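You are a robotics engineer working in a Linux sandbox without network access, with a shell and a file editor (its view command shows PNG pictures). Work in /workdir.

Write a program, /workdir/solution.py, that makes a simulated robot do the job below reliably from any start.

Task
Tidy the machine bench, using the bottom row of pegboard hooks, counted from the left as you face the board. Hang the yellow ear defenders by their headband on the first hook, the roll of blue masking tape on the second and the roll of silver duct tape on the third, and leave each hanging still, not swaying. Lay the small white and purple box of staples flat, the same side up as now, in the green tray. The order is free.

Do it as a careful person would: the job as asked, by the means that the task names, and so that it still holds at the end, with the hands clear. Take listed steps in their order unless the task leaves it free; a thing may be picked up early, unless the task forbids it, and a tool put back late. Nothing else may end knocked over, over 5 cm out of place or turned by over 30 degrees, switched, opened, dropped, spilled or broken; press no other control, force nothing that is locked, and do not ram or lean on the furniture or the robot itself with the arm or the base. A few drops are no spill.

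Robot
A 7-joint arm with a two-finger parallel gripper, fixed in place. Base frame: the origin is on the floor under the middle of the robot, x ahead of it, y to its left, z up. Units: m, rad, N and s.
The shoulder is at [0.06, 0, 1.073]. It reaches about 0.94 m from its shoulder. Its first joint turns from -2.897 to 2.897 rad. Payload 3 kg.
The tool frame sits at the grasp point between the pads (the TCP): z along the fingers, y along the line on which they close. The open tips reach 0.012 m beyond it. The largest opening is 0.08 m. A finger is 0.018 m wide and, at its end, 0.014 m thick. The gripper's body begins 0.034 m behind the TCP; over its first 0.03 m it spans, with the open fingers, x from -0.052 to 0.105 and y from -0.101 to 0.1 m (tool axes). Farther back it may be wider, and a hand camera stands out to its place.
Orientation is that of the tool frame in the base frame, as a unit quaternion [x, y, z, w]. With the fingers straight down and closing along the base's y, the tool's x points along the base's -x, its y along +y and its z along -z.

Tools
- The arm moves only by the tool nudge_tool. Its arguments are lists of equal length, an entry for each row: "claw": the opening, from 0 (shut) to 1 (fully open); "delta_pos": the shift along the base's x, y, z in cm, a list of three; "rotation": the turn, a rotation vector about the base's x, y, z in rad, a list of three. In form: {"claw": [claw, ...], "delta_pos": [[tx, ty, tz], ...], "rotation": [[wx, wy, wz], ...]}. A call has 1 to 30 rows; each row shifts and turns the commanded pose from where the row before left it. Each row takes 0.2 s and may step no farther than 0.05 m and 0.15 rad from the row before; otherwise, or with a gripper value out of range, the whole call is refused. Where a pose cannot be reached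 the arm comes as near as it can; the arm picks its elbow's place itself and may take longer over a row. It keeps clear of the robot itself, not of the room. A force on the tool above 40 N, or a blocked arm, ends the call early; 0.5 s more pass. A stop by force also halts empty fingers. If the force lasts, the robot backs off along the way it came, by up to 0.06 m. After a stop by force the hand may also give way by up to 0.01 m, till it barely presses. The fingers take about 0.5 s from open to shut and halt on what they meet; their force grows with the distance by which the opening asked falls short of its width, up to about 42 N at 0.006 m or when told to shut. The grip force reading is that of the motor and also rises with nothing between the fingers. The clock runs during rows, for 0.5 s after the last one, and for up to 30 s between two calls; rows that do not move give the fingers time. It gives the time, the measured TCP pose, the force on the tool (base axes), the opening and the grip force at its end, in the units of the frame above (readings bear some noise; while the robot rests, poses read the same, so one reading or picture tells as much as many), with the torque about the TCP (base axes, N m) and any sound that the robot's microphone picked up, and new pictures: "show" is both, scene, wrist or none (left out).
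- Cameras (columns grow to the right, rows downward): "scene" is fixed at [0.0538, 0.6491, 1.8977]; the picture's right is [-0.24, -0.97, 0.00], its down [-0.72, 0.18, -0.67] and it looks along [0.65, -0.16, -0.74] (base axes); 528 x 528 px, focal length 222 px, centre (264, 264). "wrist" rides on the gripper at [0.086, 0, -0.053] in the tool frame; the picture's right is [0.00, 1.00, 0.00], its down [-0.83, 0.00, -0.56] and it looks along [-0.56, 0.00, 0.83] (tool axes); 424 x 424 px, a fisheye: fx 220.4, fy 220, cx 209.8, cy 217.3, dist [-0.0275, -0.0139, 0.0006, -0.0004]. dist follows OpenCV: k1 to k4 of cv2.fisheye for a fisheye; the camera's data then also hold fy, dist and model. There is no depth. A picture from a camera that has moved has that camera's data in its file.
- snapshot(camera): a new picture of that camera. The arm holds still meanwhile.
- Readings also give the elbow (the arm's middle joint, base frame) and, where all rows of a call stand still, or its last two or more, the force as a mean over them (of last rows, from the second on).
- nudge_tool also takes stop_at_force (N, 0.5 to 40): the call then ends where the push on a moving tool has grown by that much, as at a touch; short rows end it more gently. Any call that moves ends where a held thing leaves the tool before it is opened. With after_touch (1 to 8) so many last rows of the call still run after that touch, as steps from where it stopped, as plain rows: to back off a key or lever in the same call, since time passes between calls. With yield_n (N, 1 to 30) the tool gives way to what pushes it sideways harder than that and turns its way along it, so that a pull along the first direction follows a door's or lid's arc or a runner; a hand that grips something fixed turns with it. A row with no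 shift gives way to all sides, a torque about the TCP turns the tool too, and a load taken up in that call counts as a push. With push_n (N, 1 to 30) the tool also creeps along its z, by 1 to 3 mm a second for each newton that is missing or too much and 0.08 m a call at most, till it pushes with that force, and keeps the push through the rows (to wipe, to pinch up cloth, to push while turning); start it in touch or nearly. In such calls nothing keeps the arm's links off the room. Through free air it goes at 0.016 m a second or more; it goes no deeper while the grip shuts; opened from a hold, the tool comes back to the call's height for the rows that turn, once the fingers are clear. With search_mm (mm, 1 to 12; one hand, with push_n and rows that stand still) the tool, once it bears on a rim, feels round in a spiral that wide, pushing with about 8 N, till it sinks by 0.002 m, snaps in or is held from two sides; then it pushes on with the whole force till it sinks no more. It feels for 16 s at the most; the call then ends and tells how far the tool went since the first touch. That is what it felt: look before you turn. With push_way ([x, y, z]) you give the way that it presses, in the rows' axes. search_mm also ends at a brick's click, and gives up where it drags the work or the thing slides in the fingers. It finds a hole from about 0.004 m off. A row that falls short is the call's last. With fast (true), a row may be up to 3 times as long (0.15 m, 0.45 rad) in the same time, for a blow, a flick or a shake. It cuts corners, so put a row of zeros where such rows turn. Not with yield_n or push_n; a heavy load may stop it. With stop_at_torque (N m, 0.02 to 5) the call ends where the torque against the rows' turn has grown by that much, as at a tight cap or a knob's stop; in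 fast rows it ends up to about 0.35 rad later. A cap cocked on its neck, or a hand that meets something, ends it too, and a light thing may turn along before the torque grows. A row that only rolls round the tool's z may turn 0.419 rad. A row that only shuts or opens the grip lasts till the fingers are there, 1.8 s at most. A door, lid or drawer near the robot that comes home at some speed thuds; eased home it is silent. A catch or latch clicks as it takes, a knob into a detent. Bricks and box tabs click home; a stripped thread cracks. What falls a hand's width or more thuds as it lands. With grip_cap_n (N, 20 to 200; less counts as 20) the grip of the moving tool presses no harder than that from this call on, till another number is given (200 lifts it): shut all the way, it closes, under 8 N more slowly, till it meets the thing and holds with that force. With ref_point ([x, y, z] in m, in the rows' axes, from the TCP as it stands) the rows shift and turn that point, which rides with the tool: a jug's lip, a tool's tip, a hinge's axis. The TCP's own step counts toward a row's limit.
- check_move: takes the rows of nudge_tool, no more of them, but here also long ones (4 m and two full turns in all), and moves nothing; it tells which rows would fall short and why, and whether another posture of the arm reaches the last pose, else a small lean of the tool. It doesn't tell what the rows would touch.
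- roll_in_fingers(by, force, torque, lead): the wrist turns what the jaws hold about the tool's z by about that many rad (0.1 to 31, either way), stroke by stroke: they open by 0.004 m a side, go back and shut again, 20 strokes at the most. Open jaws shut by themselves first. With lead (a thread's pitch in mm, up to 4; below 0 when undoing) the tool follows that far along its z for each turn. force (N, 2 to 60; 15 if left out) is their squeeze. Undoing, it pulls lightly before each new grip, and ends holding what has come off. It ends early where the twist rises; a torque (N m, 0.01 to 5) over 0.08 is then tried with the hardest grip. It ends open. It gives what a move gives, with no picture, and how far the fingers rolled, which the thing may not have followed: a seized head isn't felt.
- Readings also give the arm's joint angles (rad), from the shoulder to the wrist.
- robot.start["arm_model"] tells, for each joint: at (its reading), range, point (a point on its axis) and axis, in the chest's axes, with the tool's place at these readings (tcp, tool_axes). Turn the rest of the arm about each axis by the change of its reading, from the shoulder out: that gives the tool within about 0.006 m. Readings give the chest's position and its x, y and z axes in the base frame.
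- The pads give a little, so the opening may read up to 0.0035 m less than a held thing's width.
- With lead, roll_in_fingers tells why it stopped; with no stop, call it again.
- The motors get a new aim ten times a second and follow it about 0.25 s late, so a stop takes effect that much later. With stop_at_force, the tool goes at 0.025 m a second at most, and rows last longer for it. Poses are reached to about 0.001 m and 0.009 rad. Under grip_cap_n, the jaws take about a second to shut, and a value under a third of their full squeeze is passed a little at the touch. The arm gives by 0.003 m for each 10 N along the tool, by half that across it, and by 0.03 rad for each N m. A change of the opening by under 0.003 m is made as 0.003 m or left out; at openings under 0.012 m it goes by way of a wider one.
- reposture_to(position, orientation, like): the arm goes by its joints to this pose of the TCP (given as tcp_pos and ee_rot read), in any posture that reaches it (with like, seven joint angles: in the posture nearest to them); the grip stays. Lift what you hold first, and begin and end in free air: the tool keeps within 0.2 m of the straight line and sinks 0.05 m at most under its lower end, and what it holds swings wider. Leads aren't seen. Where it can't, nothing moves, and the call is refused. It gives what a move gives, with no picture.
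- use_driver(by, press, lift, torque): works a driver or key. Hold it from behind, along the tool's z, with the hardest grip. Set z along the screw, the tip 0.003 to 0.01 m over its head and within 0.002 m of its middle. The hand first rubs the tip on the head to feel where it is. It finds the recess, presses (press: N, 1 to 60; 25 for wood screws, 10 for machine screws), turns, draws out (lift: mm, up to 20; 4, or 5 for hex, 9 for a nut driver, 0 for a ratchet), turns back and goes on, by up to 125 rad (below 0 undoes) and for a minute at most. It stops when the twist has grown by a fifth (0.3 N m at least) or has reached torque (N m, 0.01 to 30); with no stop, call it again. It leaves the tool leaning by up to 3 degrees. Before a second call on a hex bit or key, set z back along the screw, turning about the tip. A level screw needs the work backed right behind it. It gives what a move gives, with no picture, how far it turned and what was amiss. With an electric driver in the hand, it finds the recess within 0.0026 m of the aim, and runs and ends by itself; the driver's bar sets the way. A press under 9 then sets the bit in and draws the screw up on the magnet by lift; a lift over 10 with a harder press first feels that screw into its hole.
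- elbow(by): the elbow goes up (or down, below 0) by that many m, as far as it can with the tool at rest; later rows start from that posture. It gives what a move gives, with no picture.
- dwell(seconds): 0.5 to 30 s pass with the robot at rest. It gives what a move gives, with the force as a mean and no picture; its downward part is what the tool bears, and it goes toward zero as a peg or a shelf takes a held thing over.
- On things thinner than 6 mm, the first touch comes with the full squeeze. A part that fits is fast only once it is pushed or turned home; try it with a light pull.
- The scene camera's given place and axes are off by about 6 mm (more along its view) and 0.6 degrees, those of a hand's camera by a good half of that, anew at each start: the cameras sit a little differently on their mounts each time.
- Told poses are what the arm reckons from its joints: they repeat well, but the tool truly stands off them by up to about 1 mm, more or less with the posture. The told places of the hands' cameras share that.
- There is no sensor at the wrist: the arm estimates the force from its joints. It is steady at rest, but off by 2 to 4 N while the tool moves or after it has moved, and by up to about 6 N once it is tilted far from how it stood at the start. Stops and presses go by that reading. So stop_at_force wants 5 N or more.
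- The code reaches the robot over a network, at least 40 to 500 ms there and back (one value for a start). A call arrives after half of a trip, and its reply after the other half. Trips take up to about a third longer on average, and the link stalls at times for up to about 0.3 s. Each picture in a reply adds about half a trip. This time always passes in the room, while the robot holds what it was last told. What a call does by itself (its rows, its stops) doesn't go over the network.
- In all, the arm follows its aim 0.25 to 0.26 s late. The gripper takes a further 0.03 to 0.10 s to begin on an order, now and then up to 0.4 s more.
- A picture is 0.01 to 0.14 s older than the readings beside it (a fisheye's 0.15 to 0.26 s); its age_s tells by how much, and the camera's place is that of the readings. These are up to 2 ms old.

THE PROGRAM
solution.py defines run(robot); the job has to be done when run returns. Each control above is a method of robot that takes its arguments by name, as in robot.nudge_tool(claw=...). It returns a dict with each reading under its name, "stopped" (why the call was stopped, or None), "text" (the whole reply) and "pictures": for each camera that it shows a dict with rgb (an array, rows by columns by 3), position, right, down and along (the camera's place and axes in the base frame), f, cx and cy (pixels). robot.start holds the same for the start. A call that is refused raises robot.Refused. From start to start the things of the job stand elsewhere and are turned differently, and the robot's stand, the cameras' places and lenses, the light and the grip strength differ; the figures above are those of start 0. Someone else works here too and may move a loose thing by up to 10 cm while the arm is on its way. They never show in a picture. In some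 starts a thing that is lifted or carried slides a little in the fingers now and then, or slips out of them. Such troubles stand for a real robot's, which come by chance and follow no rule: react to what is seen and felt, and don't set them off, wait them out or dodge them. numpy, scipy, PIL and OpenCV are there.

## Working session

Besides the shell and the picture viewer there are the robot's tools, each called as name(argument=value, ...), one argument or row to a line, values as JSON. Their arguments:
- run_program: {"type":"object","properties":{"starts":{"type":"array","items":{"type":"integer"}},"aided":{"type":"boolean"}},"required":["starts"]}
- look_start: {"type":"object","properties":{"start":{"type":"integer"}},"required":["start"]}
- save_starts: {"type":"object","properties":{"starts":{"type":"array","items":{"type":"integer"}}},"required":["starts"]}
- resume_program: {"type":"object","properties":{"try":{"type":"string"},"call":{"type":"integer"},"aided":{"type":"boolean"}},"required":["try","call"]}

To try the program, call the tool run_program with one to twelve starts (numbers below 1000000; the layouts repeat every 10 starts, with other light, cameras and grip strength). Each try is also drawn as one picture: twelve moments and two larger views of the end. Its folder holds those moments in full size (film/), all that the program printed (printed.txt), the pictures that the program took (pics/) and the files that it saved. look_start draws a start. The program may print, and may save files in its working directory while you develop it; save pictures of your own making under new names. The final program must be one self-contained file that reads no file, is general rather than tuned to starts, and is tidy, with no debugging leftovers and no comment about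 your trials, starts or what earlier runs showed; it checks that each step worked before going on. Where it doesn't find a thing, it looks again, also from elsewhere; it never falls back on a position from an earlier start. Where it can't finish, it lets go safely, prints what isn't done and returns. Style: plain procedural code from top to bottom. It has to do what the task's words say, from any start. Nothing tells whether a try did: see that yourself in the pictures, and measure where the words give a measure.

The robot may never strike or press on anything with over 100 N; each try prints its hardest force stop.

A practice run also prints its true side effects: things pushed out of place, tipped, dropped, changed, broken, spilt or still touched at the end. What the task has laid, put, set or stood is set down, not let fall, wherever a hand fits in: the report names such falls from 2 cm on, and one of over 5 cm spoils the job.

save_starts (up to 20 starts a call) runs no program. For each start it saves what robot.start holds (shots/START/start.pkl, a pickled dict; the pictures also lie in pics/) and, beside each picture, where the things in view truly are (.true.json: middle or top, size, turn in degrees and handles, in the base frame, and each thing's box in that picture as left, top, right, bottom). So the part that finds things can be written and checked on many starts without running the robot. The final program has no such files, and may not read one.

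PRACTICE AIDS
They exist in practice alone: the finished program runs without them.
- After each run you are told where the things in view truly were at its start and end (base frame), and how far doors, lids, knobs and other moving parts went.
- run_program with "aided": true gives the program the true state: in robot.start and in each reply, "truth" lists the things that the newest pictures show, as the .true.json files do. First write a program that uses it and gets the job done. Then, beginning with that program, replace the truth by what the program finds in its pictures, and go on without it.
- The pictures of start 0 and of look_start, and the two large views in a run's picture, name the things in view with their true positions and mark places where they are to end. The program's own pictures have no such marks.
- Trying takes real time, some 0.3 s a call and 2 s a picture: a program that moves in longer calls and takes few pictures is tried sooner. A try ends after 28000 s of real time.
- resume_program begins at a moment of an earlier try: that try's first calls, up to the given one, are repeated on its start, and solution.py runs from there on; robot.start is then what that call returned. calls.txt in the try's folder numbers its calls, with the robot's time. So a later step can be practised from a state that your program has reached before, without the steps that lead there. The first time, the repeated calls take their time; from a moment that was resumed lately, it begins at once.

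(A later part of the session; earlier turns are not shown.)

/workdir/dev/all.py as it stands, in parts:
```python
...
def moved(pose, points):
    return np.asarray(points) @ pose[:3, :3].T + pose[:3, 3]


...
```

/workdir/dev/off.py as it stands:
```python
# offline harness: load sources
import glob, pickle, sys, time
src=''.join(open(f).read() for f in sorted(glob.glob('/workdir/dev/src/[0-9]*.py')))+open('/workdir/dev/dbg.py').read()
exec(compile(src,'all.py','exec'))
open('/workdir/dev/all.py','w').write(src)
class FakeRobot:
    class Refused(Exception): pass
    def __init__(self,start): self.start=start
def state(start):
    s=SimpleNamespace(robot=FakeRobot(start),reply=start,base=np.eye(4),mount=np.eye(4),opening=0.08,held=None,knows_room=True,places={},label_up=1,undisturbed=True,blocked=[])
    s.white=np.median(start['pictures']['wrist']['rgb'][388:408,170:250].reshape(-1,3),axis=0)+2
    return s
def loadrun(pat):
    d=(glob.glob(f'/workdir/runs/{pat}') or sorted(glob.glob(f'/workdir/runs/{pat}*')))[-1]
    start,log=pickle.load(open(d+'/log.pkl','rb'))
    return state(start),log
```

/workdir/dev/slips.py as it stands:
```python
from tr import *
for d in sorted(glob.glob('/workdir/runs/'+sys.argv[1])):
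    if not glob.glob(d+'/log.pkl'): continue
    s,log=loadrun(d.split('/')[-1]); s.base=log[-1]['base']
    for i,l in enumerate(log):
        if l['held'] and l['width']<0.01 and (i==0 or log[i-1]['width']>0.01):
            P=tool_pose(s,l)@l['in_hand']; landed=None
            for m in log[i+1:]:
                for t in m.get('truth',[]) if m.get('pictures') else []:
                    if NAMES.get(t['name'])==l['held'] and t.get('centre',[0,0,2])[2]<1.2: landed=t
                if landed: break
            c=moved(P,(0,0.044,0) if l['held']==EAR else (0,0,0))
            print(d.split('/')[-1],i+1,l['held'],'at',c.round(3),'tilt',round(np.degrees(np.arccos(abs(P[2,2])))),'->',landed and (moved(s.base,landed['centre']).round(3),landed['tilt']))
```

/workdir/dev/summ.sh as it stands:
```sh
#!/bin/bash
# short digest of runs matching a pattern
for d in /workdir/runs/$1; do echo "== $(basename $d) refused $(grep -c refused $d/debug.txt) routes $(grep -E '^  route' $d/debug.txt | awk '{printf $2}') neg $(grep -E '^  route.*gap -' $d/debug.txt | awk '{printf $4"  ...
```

run_program(
  starts=[6,17,18,19,1],
  aided=true,
)

```text
start 6: the program ran to its end; ended at 317 s after 132 calls; force stops 0; side effects: none; picture: runs/015_start6/film.png
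truly, at the start (base frame, m): ear defenders middle [0.595, 0.44, 0.921], turned 6.0 degrees; bottom left pegboard hook top [0.36, 0.81, 1.503], turned -45.0 degrees; masking tape middle [0.175, 0.248, 0.892], turned -103.0 degrees; bottom second pegboard hook top [0.551, 0.642, 1.502], turned -45.0 degrees; duct tape middle [0.355, 0.186, 0.904], turned 45.0 degrees; bottom third pegboard hook top [0.701, 0.468, 1.503], turned -45.0 degrees; staple box middle [0.447, 0.264, 0.892], turned -31.0 degrees; offcuts tray inside top [0.573, -0.021, 0.928], turned 135.0 degrees; borer quill middle [0.746, 0.011, 1.114], slid to -0.0 (shut 0.0, open 0.05); borer feed lever middle [0.756, -0.097, 1.324], turned to -0.0 degrees (shut 0.0, open 60.0); borer spindle middle [0.746, 0.011, 1.018], turned to 0.0 degrees (shut 0.0, open 360.0); offcuts tray middle [0.573, -0.021, 0.96], turned 135.0 degrees; masking tape middle [0.899, 0.307, 1.465], turned 124.0 degrees; putty jar middle [0.624, 0.535, 1.335], turned -44.0 degrees
truly, at the end (base frame, m): ear defenders middle [0.351, 0.804, 1.418], turned -46.0 degrees; bottom left pegboard hook top [0.36, 0.81, 1.503], turned -45.0 degrees; masking tape middle [0.552, 0.643, 1.465], turned -43.0 degrees; bottom second pegboard hook top [0.551, 0.642, 1.502], turned -45.0 degrees; duct tape middle [0.703, 0.471, 1.465], turned -50.0 degrees; bottom third pegboard hook top [0.701, 0.468, 1.503], turned -45.0 degrees; putty jar middle [0.509, 0.649, 1.335], turned -51.0 degrees; putty jar middle [0.566, 0.592, 1.335], turned -49.0 degrees; putty jar middle [0.449, 0.708, 1.335], turned -46.0 degrees; putty jar middle [0.624, 0.535, 1.335], turned -44.0 degrees; masking tape middle [0.647, 0.558, 1.669], turned 124.0 degrees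; masking tape middle [0.379, 0.829, 1.668], turned 125.0 degrees
truly, parts that move: borer quill slides from 0 (shut) to 50 (open) mm: -0 at the start, -0 to -0 on the way, -0 at the end; borer feed lever turns from 0 (shut) to 60 (open) degrees: -0 at the start, -0 to -0 on the way, -0 at the end; borer spindle turns from 0 (shut) to 360 (open) degrees: 0 at the start, 0 to 0 on the way, 0 at the end; borer switch turns from -24 (shut) to 24 (open) degrees: -24 at the start, -24 to -24 on the way, -24 at the end; nailer contact tip slides from 0 (shut) to 6 (open) mm: -0 at the start, -0 to -0 on the way, -0 at the end; nailer trigger slides from 0 (shut) to 8 (open) mm: -0 at the start, -0 to -0 on the way, -0 at the end
solution.py:758: RuntimeWarning: invalid value encountered in divide
  match = sum(cv2.filter2D(maps[colour], -1, mask / mask.sum() - halo(mask, 4) / halo(mask, 4).sum(),
Trouble: the masking tape slipped out of the fingers.
All is done.

start 17: the program ran to its end; ended at 597 s after 227 calls; force stops 0; side effects: none; picture: runs/015_start17/film.png
truly, at the start (base frame, m): ear defenders middle [0.578, 0.308, 0.921], turned 46.0 degrees; bottom left pegboard hook top [0.36, 0.81, 1.503], turned -45.0 degrees; masking tape middle [0.177, 0.268, 0.892], turned -67.0 degrees; bottom second pegboard hook top [0.551, 0.642, 1.502], turned -45.0 degrees; duct tape middle [0.291, 0.117, 0.904], turned -171.0 degrees; bottom third pegboard hook top [0.701, 0.468, 1.503], turned -45.0 degrees; staple box middle [0.253, 0.569, 0.892], turned -57.0 degrees; offcuts tray inside top [0.573, -0.021, 0.928], turned 135.0 degrees; borer switch middle [0.704, -0.032, 1.236], turned to -24.0 degrees (shut -24.0, open 24.0); borer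 feed lever middle [0.756, -0.097, 1.324], turned to -0.0 degrees (shut 0.0, open 60.0); borer quill middle [0.746, 0.011, 1.114], slid to -0.0 (shut 0.0, open 0.05); borer spindle middle [0.746, 0.011, 1.018], turned to 0.0 degrees (shut 0.0, open 360.0); offcuts tray middle [0.573, -0.021, 0.96], turned 135.0 degrees
truly, at the end (base frame, m): ear defenders middle [0.367, 0.81, 1.418], turned 136.0 degrees; bottom left pegboard hook top [0.36, 0.81, 1.503], turned -45.0 degrees; masking tape middle [0.551, 0.642, 1.465], turned -37.0 degrees; bottom second pegboard hook top [0.551, 0.642, 1.502], turned -45.0 degrees; duct tape middle [0.236, 0.13, 0.904], turned -169.0 degrees; bottom third pegboard hook top [0.701, 0.468, 1.503], turned -45.0 degrees; staple box middle [0.591, -0.004, 0.94], turned -118.0 degrees; offcuts tray inside top [0.573, -0.021, 0.928], turned 135.0 degrees; putty jar middle [0.624, 0.535, 1.335], turned -44.0 degrees; putty jar middle [0.566, 0.592, 1.335], turned -49.0 degrees; putty jar middle [0.509, 0.649, 1.335], turned -51.0 degrees; putty jar middle [0.449, 0.708, 1.335], turned -46.0 degrees; borer quill middle [0.746, 0.011, 1.114], slid to -0.0 (shut 0.0, open 0.05); light rail moulding middle [0.41, 0.608, 0.905], turned 135.0 degrees; masking tape middle [0.899, 0.307, 1.465], turned 124.0 degrees; cabinet bottom offcut middle [0.41, 0.608, 0.889], turned 135.0 degrees
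truly, parts that move: borer switch turns from -24 (shut) to 24 (open) degrees: -24 at the start, -24 to -24 on the way, -24 at the end; borer feed lever turns from 0 (shut) to 60 (open) degrees: -0 at the start, -0 to -0 on the way, -0 at the end; borer quill slides from 0 (shut) to 50 (open) mm: -0 at the start, -0 to -0 on the way, -0 at the end; borer spindle turns from 0 (shut) to 360 (open) degrees: 0 at the start, 0 to 0 on the way, 0 at the end; nailer contact tip slides from 0 (shut) to 6 (open) mm: -0 at the start, -0 to -0 on the way, -0 at the end; nailer trigger slides from 0 (shut) to 8 (open) mm: -0 at the start, -0 to -0 on the way, -0 at the end
solution.py:758: RuntimeWarning: invalid value encountered in divide
  match = sum(cv2.filter2D(maps[colour], -1, mask / mask.sum() - halo(mask, 4) / halo(mask, 4).sum(),
Trouble: the ear defenders slipped out of the fingers.
Trouble: the ear defenders slipped out of the fingers.
Trouble: there is no room for the hand.
Trouble: there is no room for the hand.
Trouble: there is no room for the hand.
Trouble: the staple box slipped out of the fingers.
Trouble: the staple box slipped out of the fingers.
Trouble: there is no room for the hand.
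Trouble: there is no room for the hand.
Trouble: there is no room for the hand.
Trouble: there is no room for the hand.
Trouble: there is no room for the hand.
Not done: duct tape.

start 18: the program ran to its end; ended at 598 s after 227 calls; force stops 0; side effects: none; picture: runs/015_start18/film.png
truly, at the start (base frame, m): ear defenders middle [0.618, 0.322, 0.921], turned 126.0 degrees; bottom left pegboard hook top [0.36, 0.81, 1.503], turned -45.0 degrees; masking tape middle [0.25, 0.345, 0.892], turned 31.0 degrees; bottom second pegboard hook top [0.551, 0.642, 1.502], turned -45.0 degrees; duct tape middle [0.364, 0.221, 0.904], turned 148.0 degrees; bottom third pegboard hook top [0.701, 0.468, 1.503], turned -45.0 degrees; staple box middle [0.287, 0.601, 0.892], turned -29.0 degrees; offcuts tray inside top [0.573, -0.021, 0.928], turned 135.0 degrees; borer switch middle [0.704, -0.032, 1.236], turned to -24.0 degrees (shut -24.0, open 24.0); borer feed lever middle [0.756, -0.097, 1.324], turned to -0.0 degrees (shut 0.0, open 60.0); borer quill middle [0.746, 0.011, 1.114], slid to -0.0 (shut 0.0, open 0.05); borer spindle middle [0.746, 0.011, 1.018], turned to 0.0 degrees (shut 0.0, open 360.0); offcuts tray middle [0.573, -0.021, 0.96], turned 135.0 degrees
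truly, at the end (base frame, m): ear defenders middle [0.352, 0.805, 1.418], turned -43.0 degrees; bottom left pegboard hook top [0.36, 0.81, 1.503], turned -45.0 degrees; masking tape middle [0.553, 0.644, 1.463], turned 135.0 degrees; bottom second pegboard hook top [0.551, 0.642, 1.502], turned -45.0 degrees; duct tape middle [0.703, 0.471, 1.466], turned 125.0 degrees; bottom third pegboard hook top [0.701, 0.468, 1.503], turned -45.0 degrees; staple box middle [0.559, -0.01, 0.94], turned -118.0 degrees; putty jar middle [0.509, 0.649, 1.335], turned -51.0 degrees; putty jar middle [0.566, 0.592, 1.335], turned -49.0 degrees; putty jar middle [0.449, 0.708, 1.335], turned -46.0 degrees; putty jar middle [0.624, 0.535, 1.335], turned -44.0 degrees; masking tape middle [0.647, 0.558, 1.669], turned 124.0 degrees; masking tape middle [0.379, 0.829, 1.668], turned 125.0 degrees
truly, parts that move: borer switch turns from -24 (shut) to 24 (open) degrees: -24 at the start, -24 to -24 on the way, -24 at the end; borer feed lever turns from 0 (shut) to 60 (open) degrees: -0 at the start, -0 to -0 on the way, -0 at the end; borer quill slides from 0 (shut) to 50 (open) mm: -0 at the start, -0 to -0 on the way, -0 at the end; borer spindle turns from 0 (shut) to 360 (open) degrees: 0 at the start, 0 to 0 on the way, 0 at the end; nailer contact tip slides from 0 (shut) to 6 (open) mm: -0 at the start, -0 to -0 on the way, -0 at the end; nailer trigger slides from 0 (shut) to 8 (open) mm: -0 at the start, -0 to -0 on the way, -0 at the end
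solution.py:758: RuntimeWarning: invalid value encountered in divide
  match = sum(cv2.filter2D(maps[colour], -1, mask / mask.sum() - halo(mask, 4) / halo(mask, 4).sum(),
Trouble: the ear defenders slipped out of the fingers.
Trouble: there is no room for the hand.
Trouble: the staple box slipped out of the fingers.
Trouble: the staple box slipped out of the fingers.
Trouble: the staple box slipped out of the fingers.
Trouble: the staple box slipped out of the fingers.
All is done.

start 19: the program ran to its end; ended at 403 s after 160 calls; force stops 2, the hardest at 53 N; side effects: none; picture: runs/015_start19/film.png
truly, at the start (base frame, m): ear defenders middle [0.681, -0.077, 0.921], turned -67.0 degrees; bottom left pegboard hook top [0.827, 0.418, 1.503], turned -90.0 degrees; masking tape middle [0.327, 0.128, 0.892], turned 122.0 degrees; bottom second pegboard hook top [0.843, 0.164, 1.502], turned -90.0 degrees; duct tape middle [0.315, -0.058, 0.904], turned -31.0 degrees; bottom third pegboard hook top [0.827, -0.064, 1.503], turned -90.0 degrees; staple box middle [0.577, 0.28, 0.892], turned -86.0 degrees; offcuts tray inside top [0.39, -0.32, 0.928], turned 90.0 degrees; putty jar middle [0.819, 0.037, 1.335], turned -89.0 degrees; putty jar middle [0.819, 0.118, 1.335], turned -94.0 degrees; putty jar middle [0.818, 0.199, 1.335], turned -96.0 degrees; putty jar middle [0.818, 0.284, 1.335], turned -91.0 degrees
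truly, at the end (base frame, m): ear defenders middle [0.818, 0.42, 1.419], turned -99.0 degrees; bottom left pegboard hook top [0.827, 0.418, 1.503], turned -90.0 degrees; masking tape middle [0.845, 0.165, 1.465], turned -98.0 degrees; bottom second pegboard hook top [0.843, 0.164, 1.502], turned -90.0 degrees; duct tape middle [0.83, -0.064, 1.465], turned 85.0 degrees; bottom third pegboard hook top [0.827, -0.064, 1.503], turned -90.0 degrees; staple box middle [0.414, -0.323, 0.94], turned -162.0 degrees; offcuts tray inside top [0.39, -0.32, 0.928], turned 90.0 degrees; putty jar middle [0.827, 0.128, 1.335], turned -97.0 degrees; putty jar middle [0.834, 0.223, 1.335], turned -93.0 degrees; putty jar middle [0.833, 0.304, 1.335], turned -107.0 degrees; putty jar middle [0.84, 0.043, 1.335], turned -92.0 degrees; masking tape middle [0.853, 0.037, 1.669], turned 79.0 degrees; masking tape middle [0.854, 0.418, 1.668], turned 80.0 degrees
truly, parts that move: borer switch turns from -24 (shut) to 24 (open) degrees: -24 at the start, -24 to -24 on the way, -24 at the end; borer quill slides from 0 (shut) to 50 (open) mm: -0 at the start, -0 to -0 on the way, -0 at the end; borer spindle turns from 0 (shut) to 360 (open) degrees: 0 at the start, 0 to 0 on the way, 0 at the end; nailer contact tip slides from 0 (shut) to 6 (open) mm: -0 at the start, -0 to -0 on the way, -0 at the end; nailer trigger slides from 0 (shut) to 8 (open) mm: -0 at the start, -0 to -0 on the way, -0 at the end; borer feed lever turns from 0 (shut) to 60 (open) degrees: -0 at the start, -0 to -0 on the way, -0 at the end
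solution.py:758: RuntimeWarning: invalid value encountered in divide
  match = sum(cv2.filter2D(maps[colour], -1, mask / mask.sum() - halo(mask, 4) / halo(mask, 4).sum(),
Trouble: the arm was stopped on its way: stopped in row 30: the force on the tool passed its limit at 53 N (the readings are from after the stop); the commanded pose is now the measured one.
Trouble: the arm was stopped on its way: stopped in row 30: the force on the tool passed its limit at 40 N (the readings are from after the stop); the commanded pose is now the measured one.
All is done.

start 1: the program ran to its end; ended at 303 s after 115 calls; force stops 0; side effects: none; picture: runs/015_start1/film.png
truly, at the start (base frame, m): ear defenders middle [0.723, -0.243, 0.921], turned 35.0 degrees; bottom left pegboard hook top [0.877, 0.268, 1.503], turned -90.0 degrees; masking tape middle [0.455, -0.027, 0.892], turned -56.0 degrees; bottom second pegboard hook top [0.893, 0.014, 1.502], turned -90.0 degrees; duct tape middle [0.396, -0.196, 0.904], turned -16.0 degrees; bottom third pegboard hook top [0.877, -0.214, 1.503], turned -90.0 degrees; staple box middle [0.62, 0.027, 0.892], turned 85.0 degrees; offcuts tray inside top [0.44, -0.47, 0.928], turned 90.0 degrees; putty jar middle [0.869, -0.032, 1.335], turned -94.0 degrees; putty jar middle [0.869, -0.113, 1.335], turned -89.0 degrees; putty jar middle [0.868, 0.049, 1.335], turned -96.0 degrees; putty jar middle [0.868, 0.134, 1.335], turned -91.0 degrees
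truly, at the end (base frame, m): ear defenders middle [0.866, 0.267, 1.419], turned -83.0 degrees; bottom left pegboard hook top [0.877, 0.268, 1.503], turned -90.0 degrees; masking tape middle [0.895, 0.015, 1.464], turned 88.0 degrees; bottom second pegboard hook top [0.893, 0.014, 1.502], turned -90.0 degrees; duct tape middle [0.88, -0.214, 1.465], turned 88.0 degrees; bottom third pegboard hook top [0.877, -0.214, 1.503], turned -90.0 degrees; staple box middle [0.428, -0.488, 0.94], turned 17.0 degrees; offcuts tray inside top [0.44, -0.47, 0.928], turned 90.0 degrees; putty jar middle [0.868, 0.049, 1.335], turned -96.0 degrees; putty jar middle [0.869, -0.032, 1.335], turned -94.0 degrees; putty jar middle [0.868, 0.134, 1.335], turned -91.0 degrees; putty jar middle [0.869, -0.113, 1.335], turned -89.0 degrees; masking tape middle [0.903, -0.113, 1.669], turned 79.0 degrees; masking tape middle [0.904, 0.268, 1.668], turned 80.0 degrees
truly, parts that move: borer switch turns from -24 (shut) to 24 (open) degrees: -24 at the start, -24 to -24 on the way, -24 at the end; borer quill slides from 0 (shut) to 50 (open) mm: -0 at the start, -0 to -0 on the way, -0 at the end; borer spindle turns from 0 (shut) to 360 (open) degrees: 0 at the start, 0 to 0 on the way, 0 at the end; nailer contact tip slides from 0 (shut) to 6 (open) mm: -0 at the start, -0 to -0 on the way, -0 at the end; nailer trigger slides from 0 (shut) to 8 (open) mm: -0 at the start, -0 to -0 on the way, -0 at the end; borer feed lever turns from 0 (shut) to 60 (open) degrees: -0 at the start, -0 to -0 on the way, -0 at the end
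solution.py:758: RuntimeWarning: invalid value encountered in divide
  match = sum(cv2.filter2D(maps[colour], -1, mask / mask.sum() - halo(mask, 4) / halo(mask, 4).sum(),
All is done.
```

```bash
cd /workdir/runs; grep -n -B9 -m1 "TROUBLE" 015_start19/debug.txt | cut -c1-330; echo; cd ../dev; ./summ.sh '015*' 'zzzz'; python slips.py '015*'; grep -h refused ../runs/015*/debug.txt | sed 's/.*\] //' | sort | uniq -c
```

```text
148-  settle staple box [-0.3001 -0.2139  0.8925] z [0. 0. 1.] 1.65 0.96
149-  label 12.18
150-#90 t218 nudge [-0.2978 -0.2435  0.8976] q [0.33, 0.31, 0.04, 2.18, 0.81, 0.66, 1.21] F [-1.2, -0.6, 0.8] w 0.0551 
151-#91 t220 nudge [-0.2979 -0.2435  0.8975] q [0.33, 0.31, 0.04, 2.18, 0.81, 0.66, 1.21] F [-1.9, -1.2, 0.3] w 0.0399 
152-#92 t223 nudge [-0.2987 -0.244   1.0471] q [0.32, 0.06, 0.01, 2.12, 0.62, 0.93, 1.46] F [0.1, 0.3, -0.3] w 0.0399 
153-  cheapest 10.31 tool x [0.8776 0.     0.4794] z [ 0.4794  0.     -0.8776] at [-0.4939 -0.835   0.9455]
154-  route 2 gap -0.008
155-#93 t228 nudge [-0.3005 -0.2447  1.181 ] q [0.32, -0.15, 0.02, 2.09, 0.62, 0.93, 1.46] F [-1.8, 0.8, -0.2] w 0.0399 
156-#94 t235 nudge [-0.3705 -0.7514  1.2007] q [-0.26, -0.41, -0.3, 2.32, 0.31, 0.74, 1.92] F [0.1, 4.9, -1.2] w 0.0399 stopped in row 30: the force on the tool passed its limit at 53 N (the readings are from a
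157:TROUBLE the arm was stopped on its way: stopped in row 30: the force on the tool passed its limit at 53 N (the readings are from after the stop); the commanded pose is now the measured one

== 015_start1 refused 4 routes 000000000101000101 neg 
== 015_start17 refused 2 routes 00000000000000000001000000000000000100000000000101000000000000000 neg 
== 015_start18 refused 2 routes 000000000000001000010000000200001000010000000001201 neg 
== 015_start19 refused 1 routes 00000000010100020000002000000201 neg -0.008 -0.004 -0.006 -0.003 
== 015_start6 refused 4 routes 00000000120000000000001 neg 
015_start17 30 ear defenders at [-0.252 -0.575  0.989] tilt 11 -> (array([-0.272, -0.55 ,  0.921]), 0)
015_start17 47 ear defenders at [-0.271 -0.547  1.015] tilt 11 -> (array([-0.07 , -0.503,  0.905]), 160)
015_start17 141 staple box at [-0.294 -0.161  0.948] tilt 0 -> (array([-0.295, -0.166,  0.892]), 0)
015_start17 159 staple box at [-0.262 -0.366  1.06 ] tilt 0 -> (array([-0.259, -0.335,  0.892]), 0)
015_start18 30 ear defenders at [-0.233 -0.601  1.008] tilt 12 -> (array([-0.237, -0.598,  0.921]), 0)
015_start18 137 staple box at [-0.324 -0.242  1.2  ] tilt 17 -> (array([-0.268, -0.239,  0.892]), 0)
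015_start18 155 staple box at [-0.261 -0.226  0.963] tilt 0 -> (array([-0.26 , -0.225,  0.892]), 0)
015_start18 173 staple box at [-0.257 -0.218  1.003] tilt 0 -> (array([-0.247, -0.214,  0.892]), 0)
015_start18 190 staple box at [-0.24  -0.199  0.952] tilt 0 -> (array([-0.246, -0.209,  0.892]), 0)
015_start6 77 masking tape at [-0.469 -0.367  1.206] tilt 0 -> (array([-0.48 , -0.362,  0.892]), 0)
     13 it found no way there; nothing moved
```

View /workdir/runs/015_start19/film.png

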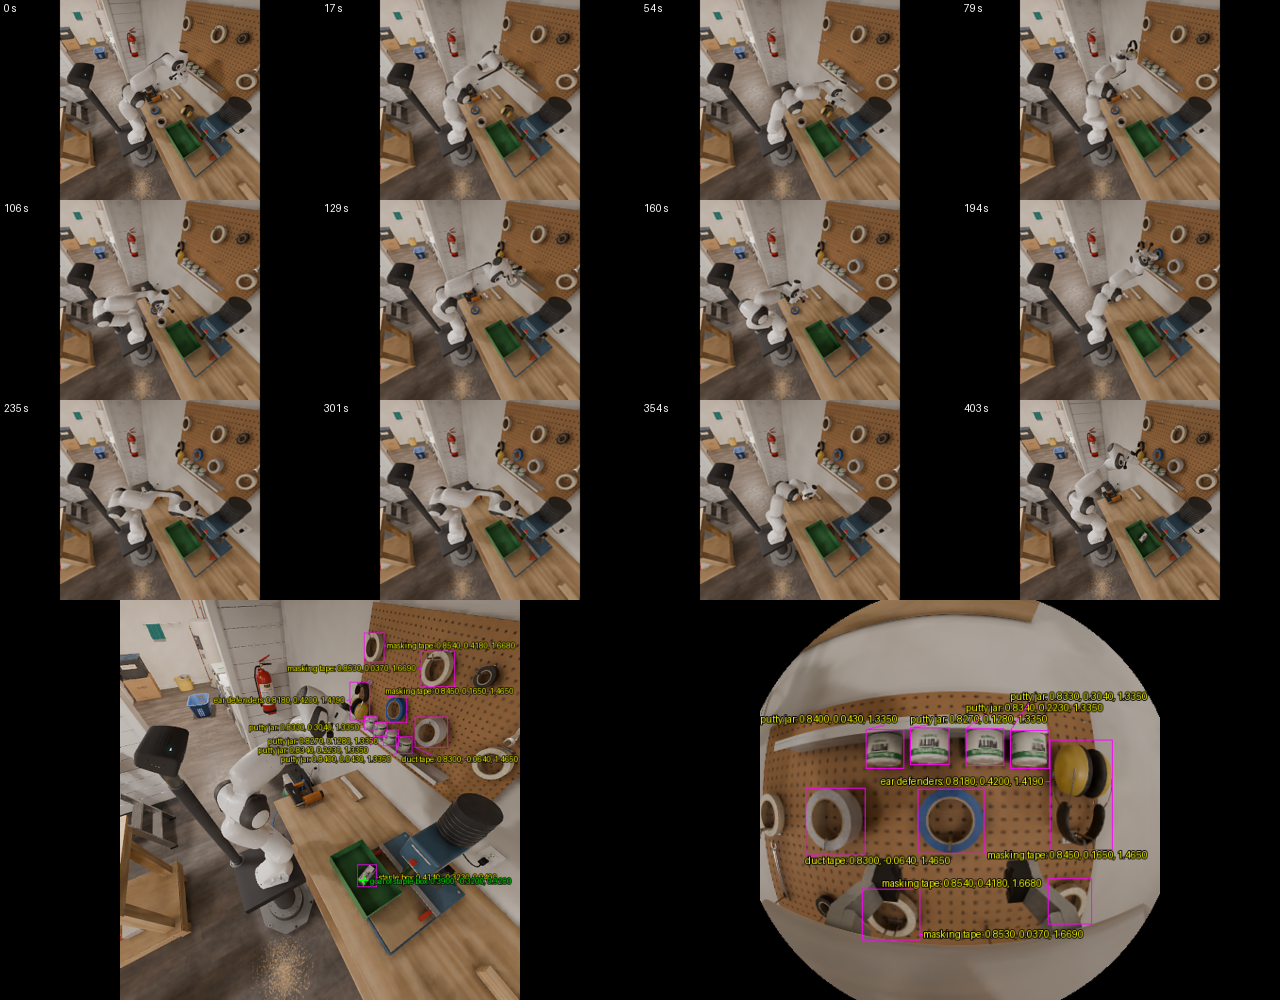

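```bash
cd /workdir/dev; cat > jars.py <<'E'
from tr import *
for d in sorted(glob.glob('/workdir/runs/'+sys.argv[1])):
    s,log=loadrun(d.split('/')[-1]); s.base=log[-1]['base']; known=[]; last=0
    for i,l in enumerate([s.robot.start]+log):
        for t in l.get('truth',[]) if l.get('pictures') else []:
            if t['name'] in('putty jar','brad nailer','light rail moulding','cabinet bottom offcut','offcuts tray') and 'centre' in t:
                c=moved(s.base,t['centre']); m=[k for k in known if k[0]==t['name'] and np.linalg.norm(k[1]-c)<0.039]
                if not m: known.append([t['name'],c,i,t['yaw']])
                else:
                    if np.linalg.norm(m[0][1]-c)>0.0016: print(d.split('/')[-1],t['name'],m[0][1].round(3),'->',c.round(3),'between',m[0][2],i)
                    m[0][1:]=[c,i,t['yaw']]
E
python jars.py '01[345]*'; grep -E "^#" ../runs/015_start19/debug.txt | sed -n '28,86p' | grep -v pic | cut -c1-175
```

```text
015_start19 putty jar [-0.06  -0.209  1.335] -> [-0.045 -0.189  1.335] between 22 34
015_start19 putty jar [-0.06  -0.294  1.335] -> [-0.044 -0.27   1.335] between 22 34
015_start19 putty jar [-0.059 -0.375  1.335] -> [-0.051 -0.365  1.335] between 27 34
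015_start19 putty jar [-0.059 -0.456  1.335] -> [-0.038 -0.45   1.335] between 27 34
#28 t66 nudge [-0.2022 -0.6153  0.9329] q [-0.56, 0.53, 0.46, 1.72, -0.36, 1.14, -3.5] F [-0.7, -0.9, 0.6] w 0.062 
#29 t67 nudge [-0.2021 -0.615   0.9331] q [-0.56, 0.52, 0.46, 1.73, -0.36, 1.14, -3.5] F [-1.1, -1.0, 0.3] w 0.0507 
#30 t70 nudge [-0.2193 -0.6153  1.0823] q [-0.6, 0.33, 0.5, 1.62, -0.25, 1.42, -3.59] F [-0.4, -0.4, -3.9] w 0.0507 
#31 t73 nudge [-0.2933 -0.5452  1.2908] q [-0.56, 0.09, 0.53, 1.38, -0.13, 1.87, -3.6] F [-0.9, -1.4, -2.4] w 0.0507 
#32 t77 reposture [0.08, 0.02, 0.19, 1.51, -0.88, 1.22, -2.54] [-0.1787 -0.4474  1.3832] q [-0.39, 0.03, 0.68, 1.51, -0.9, 1.23, -2.53] F [-2.9, -0.8, -3.9] w 0.0514 
#33 t79 reposture [0.66, 0.16, -0.09, 1.46, -1.64, 0.57, -1.48] [-0.1761 -0.1184  1.4249] q [0.63, 0.16, -0.05, 1.46, -1.64, 0.57, -1.48] F [-2.4, 0.0, -2.5] w 0.0514 
#35 t81 nudge [-0.1777 -0.1181  1.4292] q [0.61, 0.16, -0.03, 1.44, -1.47, 0.58, -1.63] F [-2.6, -0.5, -2.0] w 0.0514 
#36 t87 nudge [-0.0715 -0.1124  1.4076] q [0.52, 0.55, -0.03, 0.98, -1.3, 0.51, -1.82] F [-2.4, 0.8, -0.8] w 0.0514 
#37 t88 nudge [-0.0719 -0.1125  1.3991] q [0.53, 0.53, -0.04, 1.01, -1.32, 0.5, -1.78] F [-2.6, 0.0, -0.1] w 0.0513 stopped in row 6: the force on the tool changed by as much 
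#38 t90 nudge [-0.0719 -0.1124  1.3991] q [0.52, 0.53, -0.04, 1.01, -1.32, 0.5, -1.79] F [-1.7, 0.1, -0.2] w 0.0653 
#39 t92 nudge [-0.1207 -0.1119  1.4029] q [0.59, 0.35, -0.07, 1.26, -1.44, 0.52, -1.66] F [-1.3, -1.4, 2.1] w 0.0653 
#40 t93 nudge [-0.221  -0.1127  1.4019] q [0.68, 0.05, -0.04, 1.63, -1.58, 0.63, -1.5] F [-3.0, 0.1, 0.3] w 0.0653 
#44 t106 reposture [-0.1, -0.82, -0.01, 2.79, -0.01, 1.17, -2.2] [-0.5225 -0.5266  1.0678] q [-0.07, -0.83, -0.04, 2.8, -0.04, 1.17, -2.18] F [0.1, 0.4, -0.1] w 0.0653 
#45 t107 nudge [-0.5223 -0.5266  1.0677] q [-0.07, -0.83, -0.04, 2.8, -0.04, 1.17, -2.18] F [0.3, 0.6, -0.2] w 0.0423 
#47 t113 nudge [-0.5216 -0.5262  0.9734] q [-0.06, -0.67, -0.07, 2.96, -0.05, 0.86, -2.17] F [-0.5, -1.4, 1.0] w 0.0423 
#49 t117 nudge [-0.5215 -0.5276  0.9182] q [-0.06, -0.5, -0.08, 3.02, -0.08, 0.62, -2.16] F [-1.5, -0.9, -0.6] w 0.0423 
#50 t118 nudge [-0.5216 -0.5275  0.9182] q [-0.06, -0.5, -0.08, 3.02, -0.08, 0.62, -2.16] F [-1.5, -0.1, -0.7] w 0.0204 
#51 t121 nudge [-0.5222 -0.5279  1.0681] q [-0.07, -0.83, -0.05, 2.79, -0.04, 1.17, -2.19] F [-0.2, -1.1, -1.0] w 0.0204 
#52 t124 nudge [-0.3789 -0.4962  1.2938] q [-0.02, -0.34, 0.01, 1.86, 0.01, 1.62, -2.11] F [-1.0, -0.4, -3.4] w 0.0204 
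#53 t130 reposture [0.09, -0.28, -0.09, 1.89, 0.04, 0.72, -2.68] [-0.2277 -0.4951  1.385 ] q [0.1, -0.28, -0.09, 1.89, 0.04, 0.72, -2.67] F [-1.1, -1.1, -1.8] w 0.0204 
#54 t132 reposture [0.24, -0.12, -0.22, 1.87, 0.08, -0.18, -3.24] [-0.1742 -0.5046  1.497 ] q [0.22, -0.12, -0.23, 1.87, -0.02, -0.17, -3.15] F [-3.2, -0.5, -2.8] w 0.0204 
#56 t133 nudge [-0.1749 -0.5056  1.4963] q [0.23, -0.13, -0.24, 1.88, -0.02, -0.18, -3.15] F [-1.1, 0.6, -2.1] w 0.0204 
#57 t141 nudge [-0.0618 -0.5098  1.4754] q [2.52, -0.34, -2.53, 1.3, -1.16, -0.05, -2.18] F [-1.6, -0.1, 0.0] w 0.0204 
#58 t143 nudge [-0.062  -0.5099  1.4649] q [2.41, -0.38, -2.39, 1.29, -1.39, -0.02, -2.0] F [-2.4, 0.1, -0.6] w 0.0204 stopped in row 6: the force on the tool changed by as mu
#59 t144 nudge [-0.0619 -0.5099  1.4649] q [2.42, -0.38, -2.39, 1.28, -1.39, -0.02, -2.0] F [-2.2, 0.3, 0.4] w 0.0344 
#60 t146 nudge [-0.1115 -0.5103  1.464 ] q [2.22, -0.2, -2.31, 1.44, -1.64, -0.1, -1.65] F [-2.3, 1.0, 0.9] w 0.0344 
#61 t149 nudge [-0.2205 -0.5096  1.4641] q [0.31, -0.18, -0.36, 1.57, -2.82, -0.17, -0.39] F [-1.0, -0.1, 0.8] w 0.0344 
#65 t160 reposture [0.41, -0.63, 0.01, 2.73, 0.01, 1.04, -1.42] [-0.506  -0.353   1.0465] q [0.42, -0.63, 0.0, 2.73, 0.0, 1.04, -1.42] F [-0.5, -0.8, -0.6] w 0.0344 
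#66 t162 nudge [-0.506  -0.353   1.0465] q [0.42, -0.63, 0.0, 2.73, 0.0, 1.04, -1.42] F [-0.3, -0.5, -0.8] w 0.0423 
#68 t167 nudge [-0.5051 -0.3527  0.9512] q [0.42, -0.44, -0.0, 2.87, 0.0, 0.71, -1.42] F [-0.2, -1.4, 1.5] w 0.0423 
#70 t171 nudge [-0.5055 -0.3534  0.8966] q [0.42, -0.27, -0.0, 2.91, -0.0, 0.5, -1.4] F [-2.3, 0.8, -0.2] w 0.0423 
#71 t173 nudge [-0.5056 -0.3535  0.8963] q [0.42, -0.27, -0.0, 2.91, -0.0, 0.5, -1.41] F [-2.0, 0.4, 0.1] w 0.0162 
#72 t175 nudge [-0.5059 -0.3525  1.0467] q [0.43, -0.63, -0.0, 2.73, -0.01, 1.03, -1.4] F [-0.5, -0.8, -1.7] w 0.0161 
#73 t179 nudge [-0.3741 -0.3681  1.2845] q [0.39, -0.29, -0.1, 1.83, -0.03, 1.59, -1.53] F [-1.0, -0.4, -2.7] w 0.0161 
#74 t184 reposture [0.32, 0.01, -0.04, 1.53, -1.44, 0.28, -1.71] [-0.1641 -0.2773  1.4973] q [0.36, 0.0, -0.08, 1.53, -1.43, 0.28, -1.71] F [-3.0, -0.5, 0.0] w 0.0159 
#76 t186 nudge [-0.1641 -0.2772  1.4971] q [0.36, 0.0, -0.08, 1.53, -1.45, 0.28, -1.7] F [-3.2, -0.4, 0.1] w 0.0159 
#77 t192 nudge [-0.0348 -0.2816  1.4752] q [0.25, 0.47, -0.04, 1.0, -1.12, 0.23, -2.02] F [-3.0, -0.4, 0.0] w 0.0159 
#78 t194 nudge [-0.0352 -0.2816  1.4659] q [0.27, 0.46, -0.08, 1.03, -1.17, 0.22, -1.95] F [-2.7, -0.9, 1.8] w 0.0161 stopped in row 6: the force on the tool changed by as muc
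#79 t196 nudge [-0.0352 -0.2816  1.4659] q [0.27, 0.46, -0.07, 1.03, -1.17, 0.22, -1.95] F [-2.9, -0.8, 1.8] w 0.0301 
#80 t198 nudge [-0.0846 -0.2815  1.4654] q [0.35, 0.26, -0.14, 1.29, -1.39, 0.21, -1.72] F [0.1, 0.5, 1.2] w 0.0301 
#81 t199 nudge [-0.2203 -0.2813  1.466 ] q [0.43, -0.18, -0.1, 1.78, -1.67, 0.33, -1.49] F [-2.7, -0.2, 0.8] w 0.0301 
#85 t207 reposture [0.35, 0.05, -0.02, 2.12, 0.62, 0.92, 1.47] [-0.2995 -0.2441  1.0471] q [0.41, 0.06, -0.08, 2.12, 0.62, 0.92, 1.47] F [-0.5, -1.0, 1.5] w 0.0301 
#86 t209 nudge [-0.2995 -0.2441  1.0471] q [0.41, 0.06, -0.08, 2.12, 0.62, 0.92, 1.47] F [-0.6, -1.0, 1.4] w 0.0551 
```

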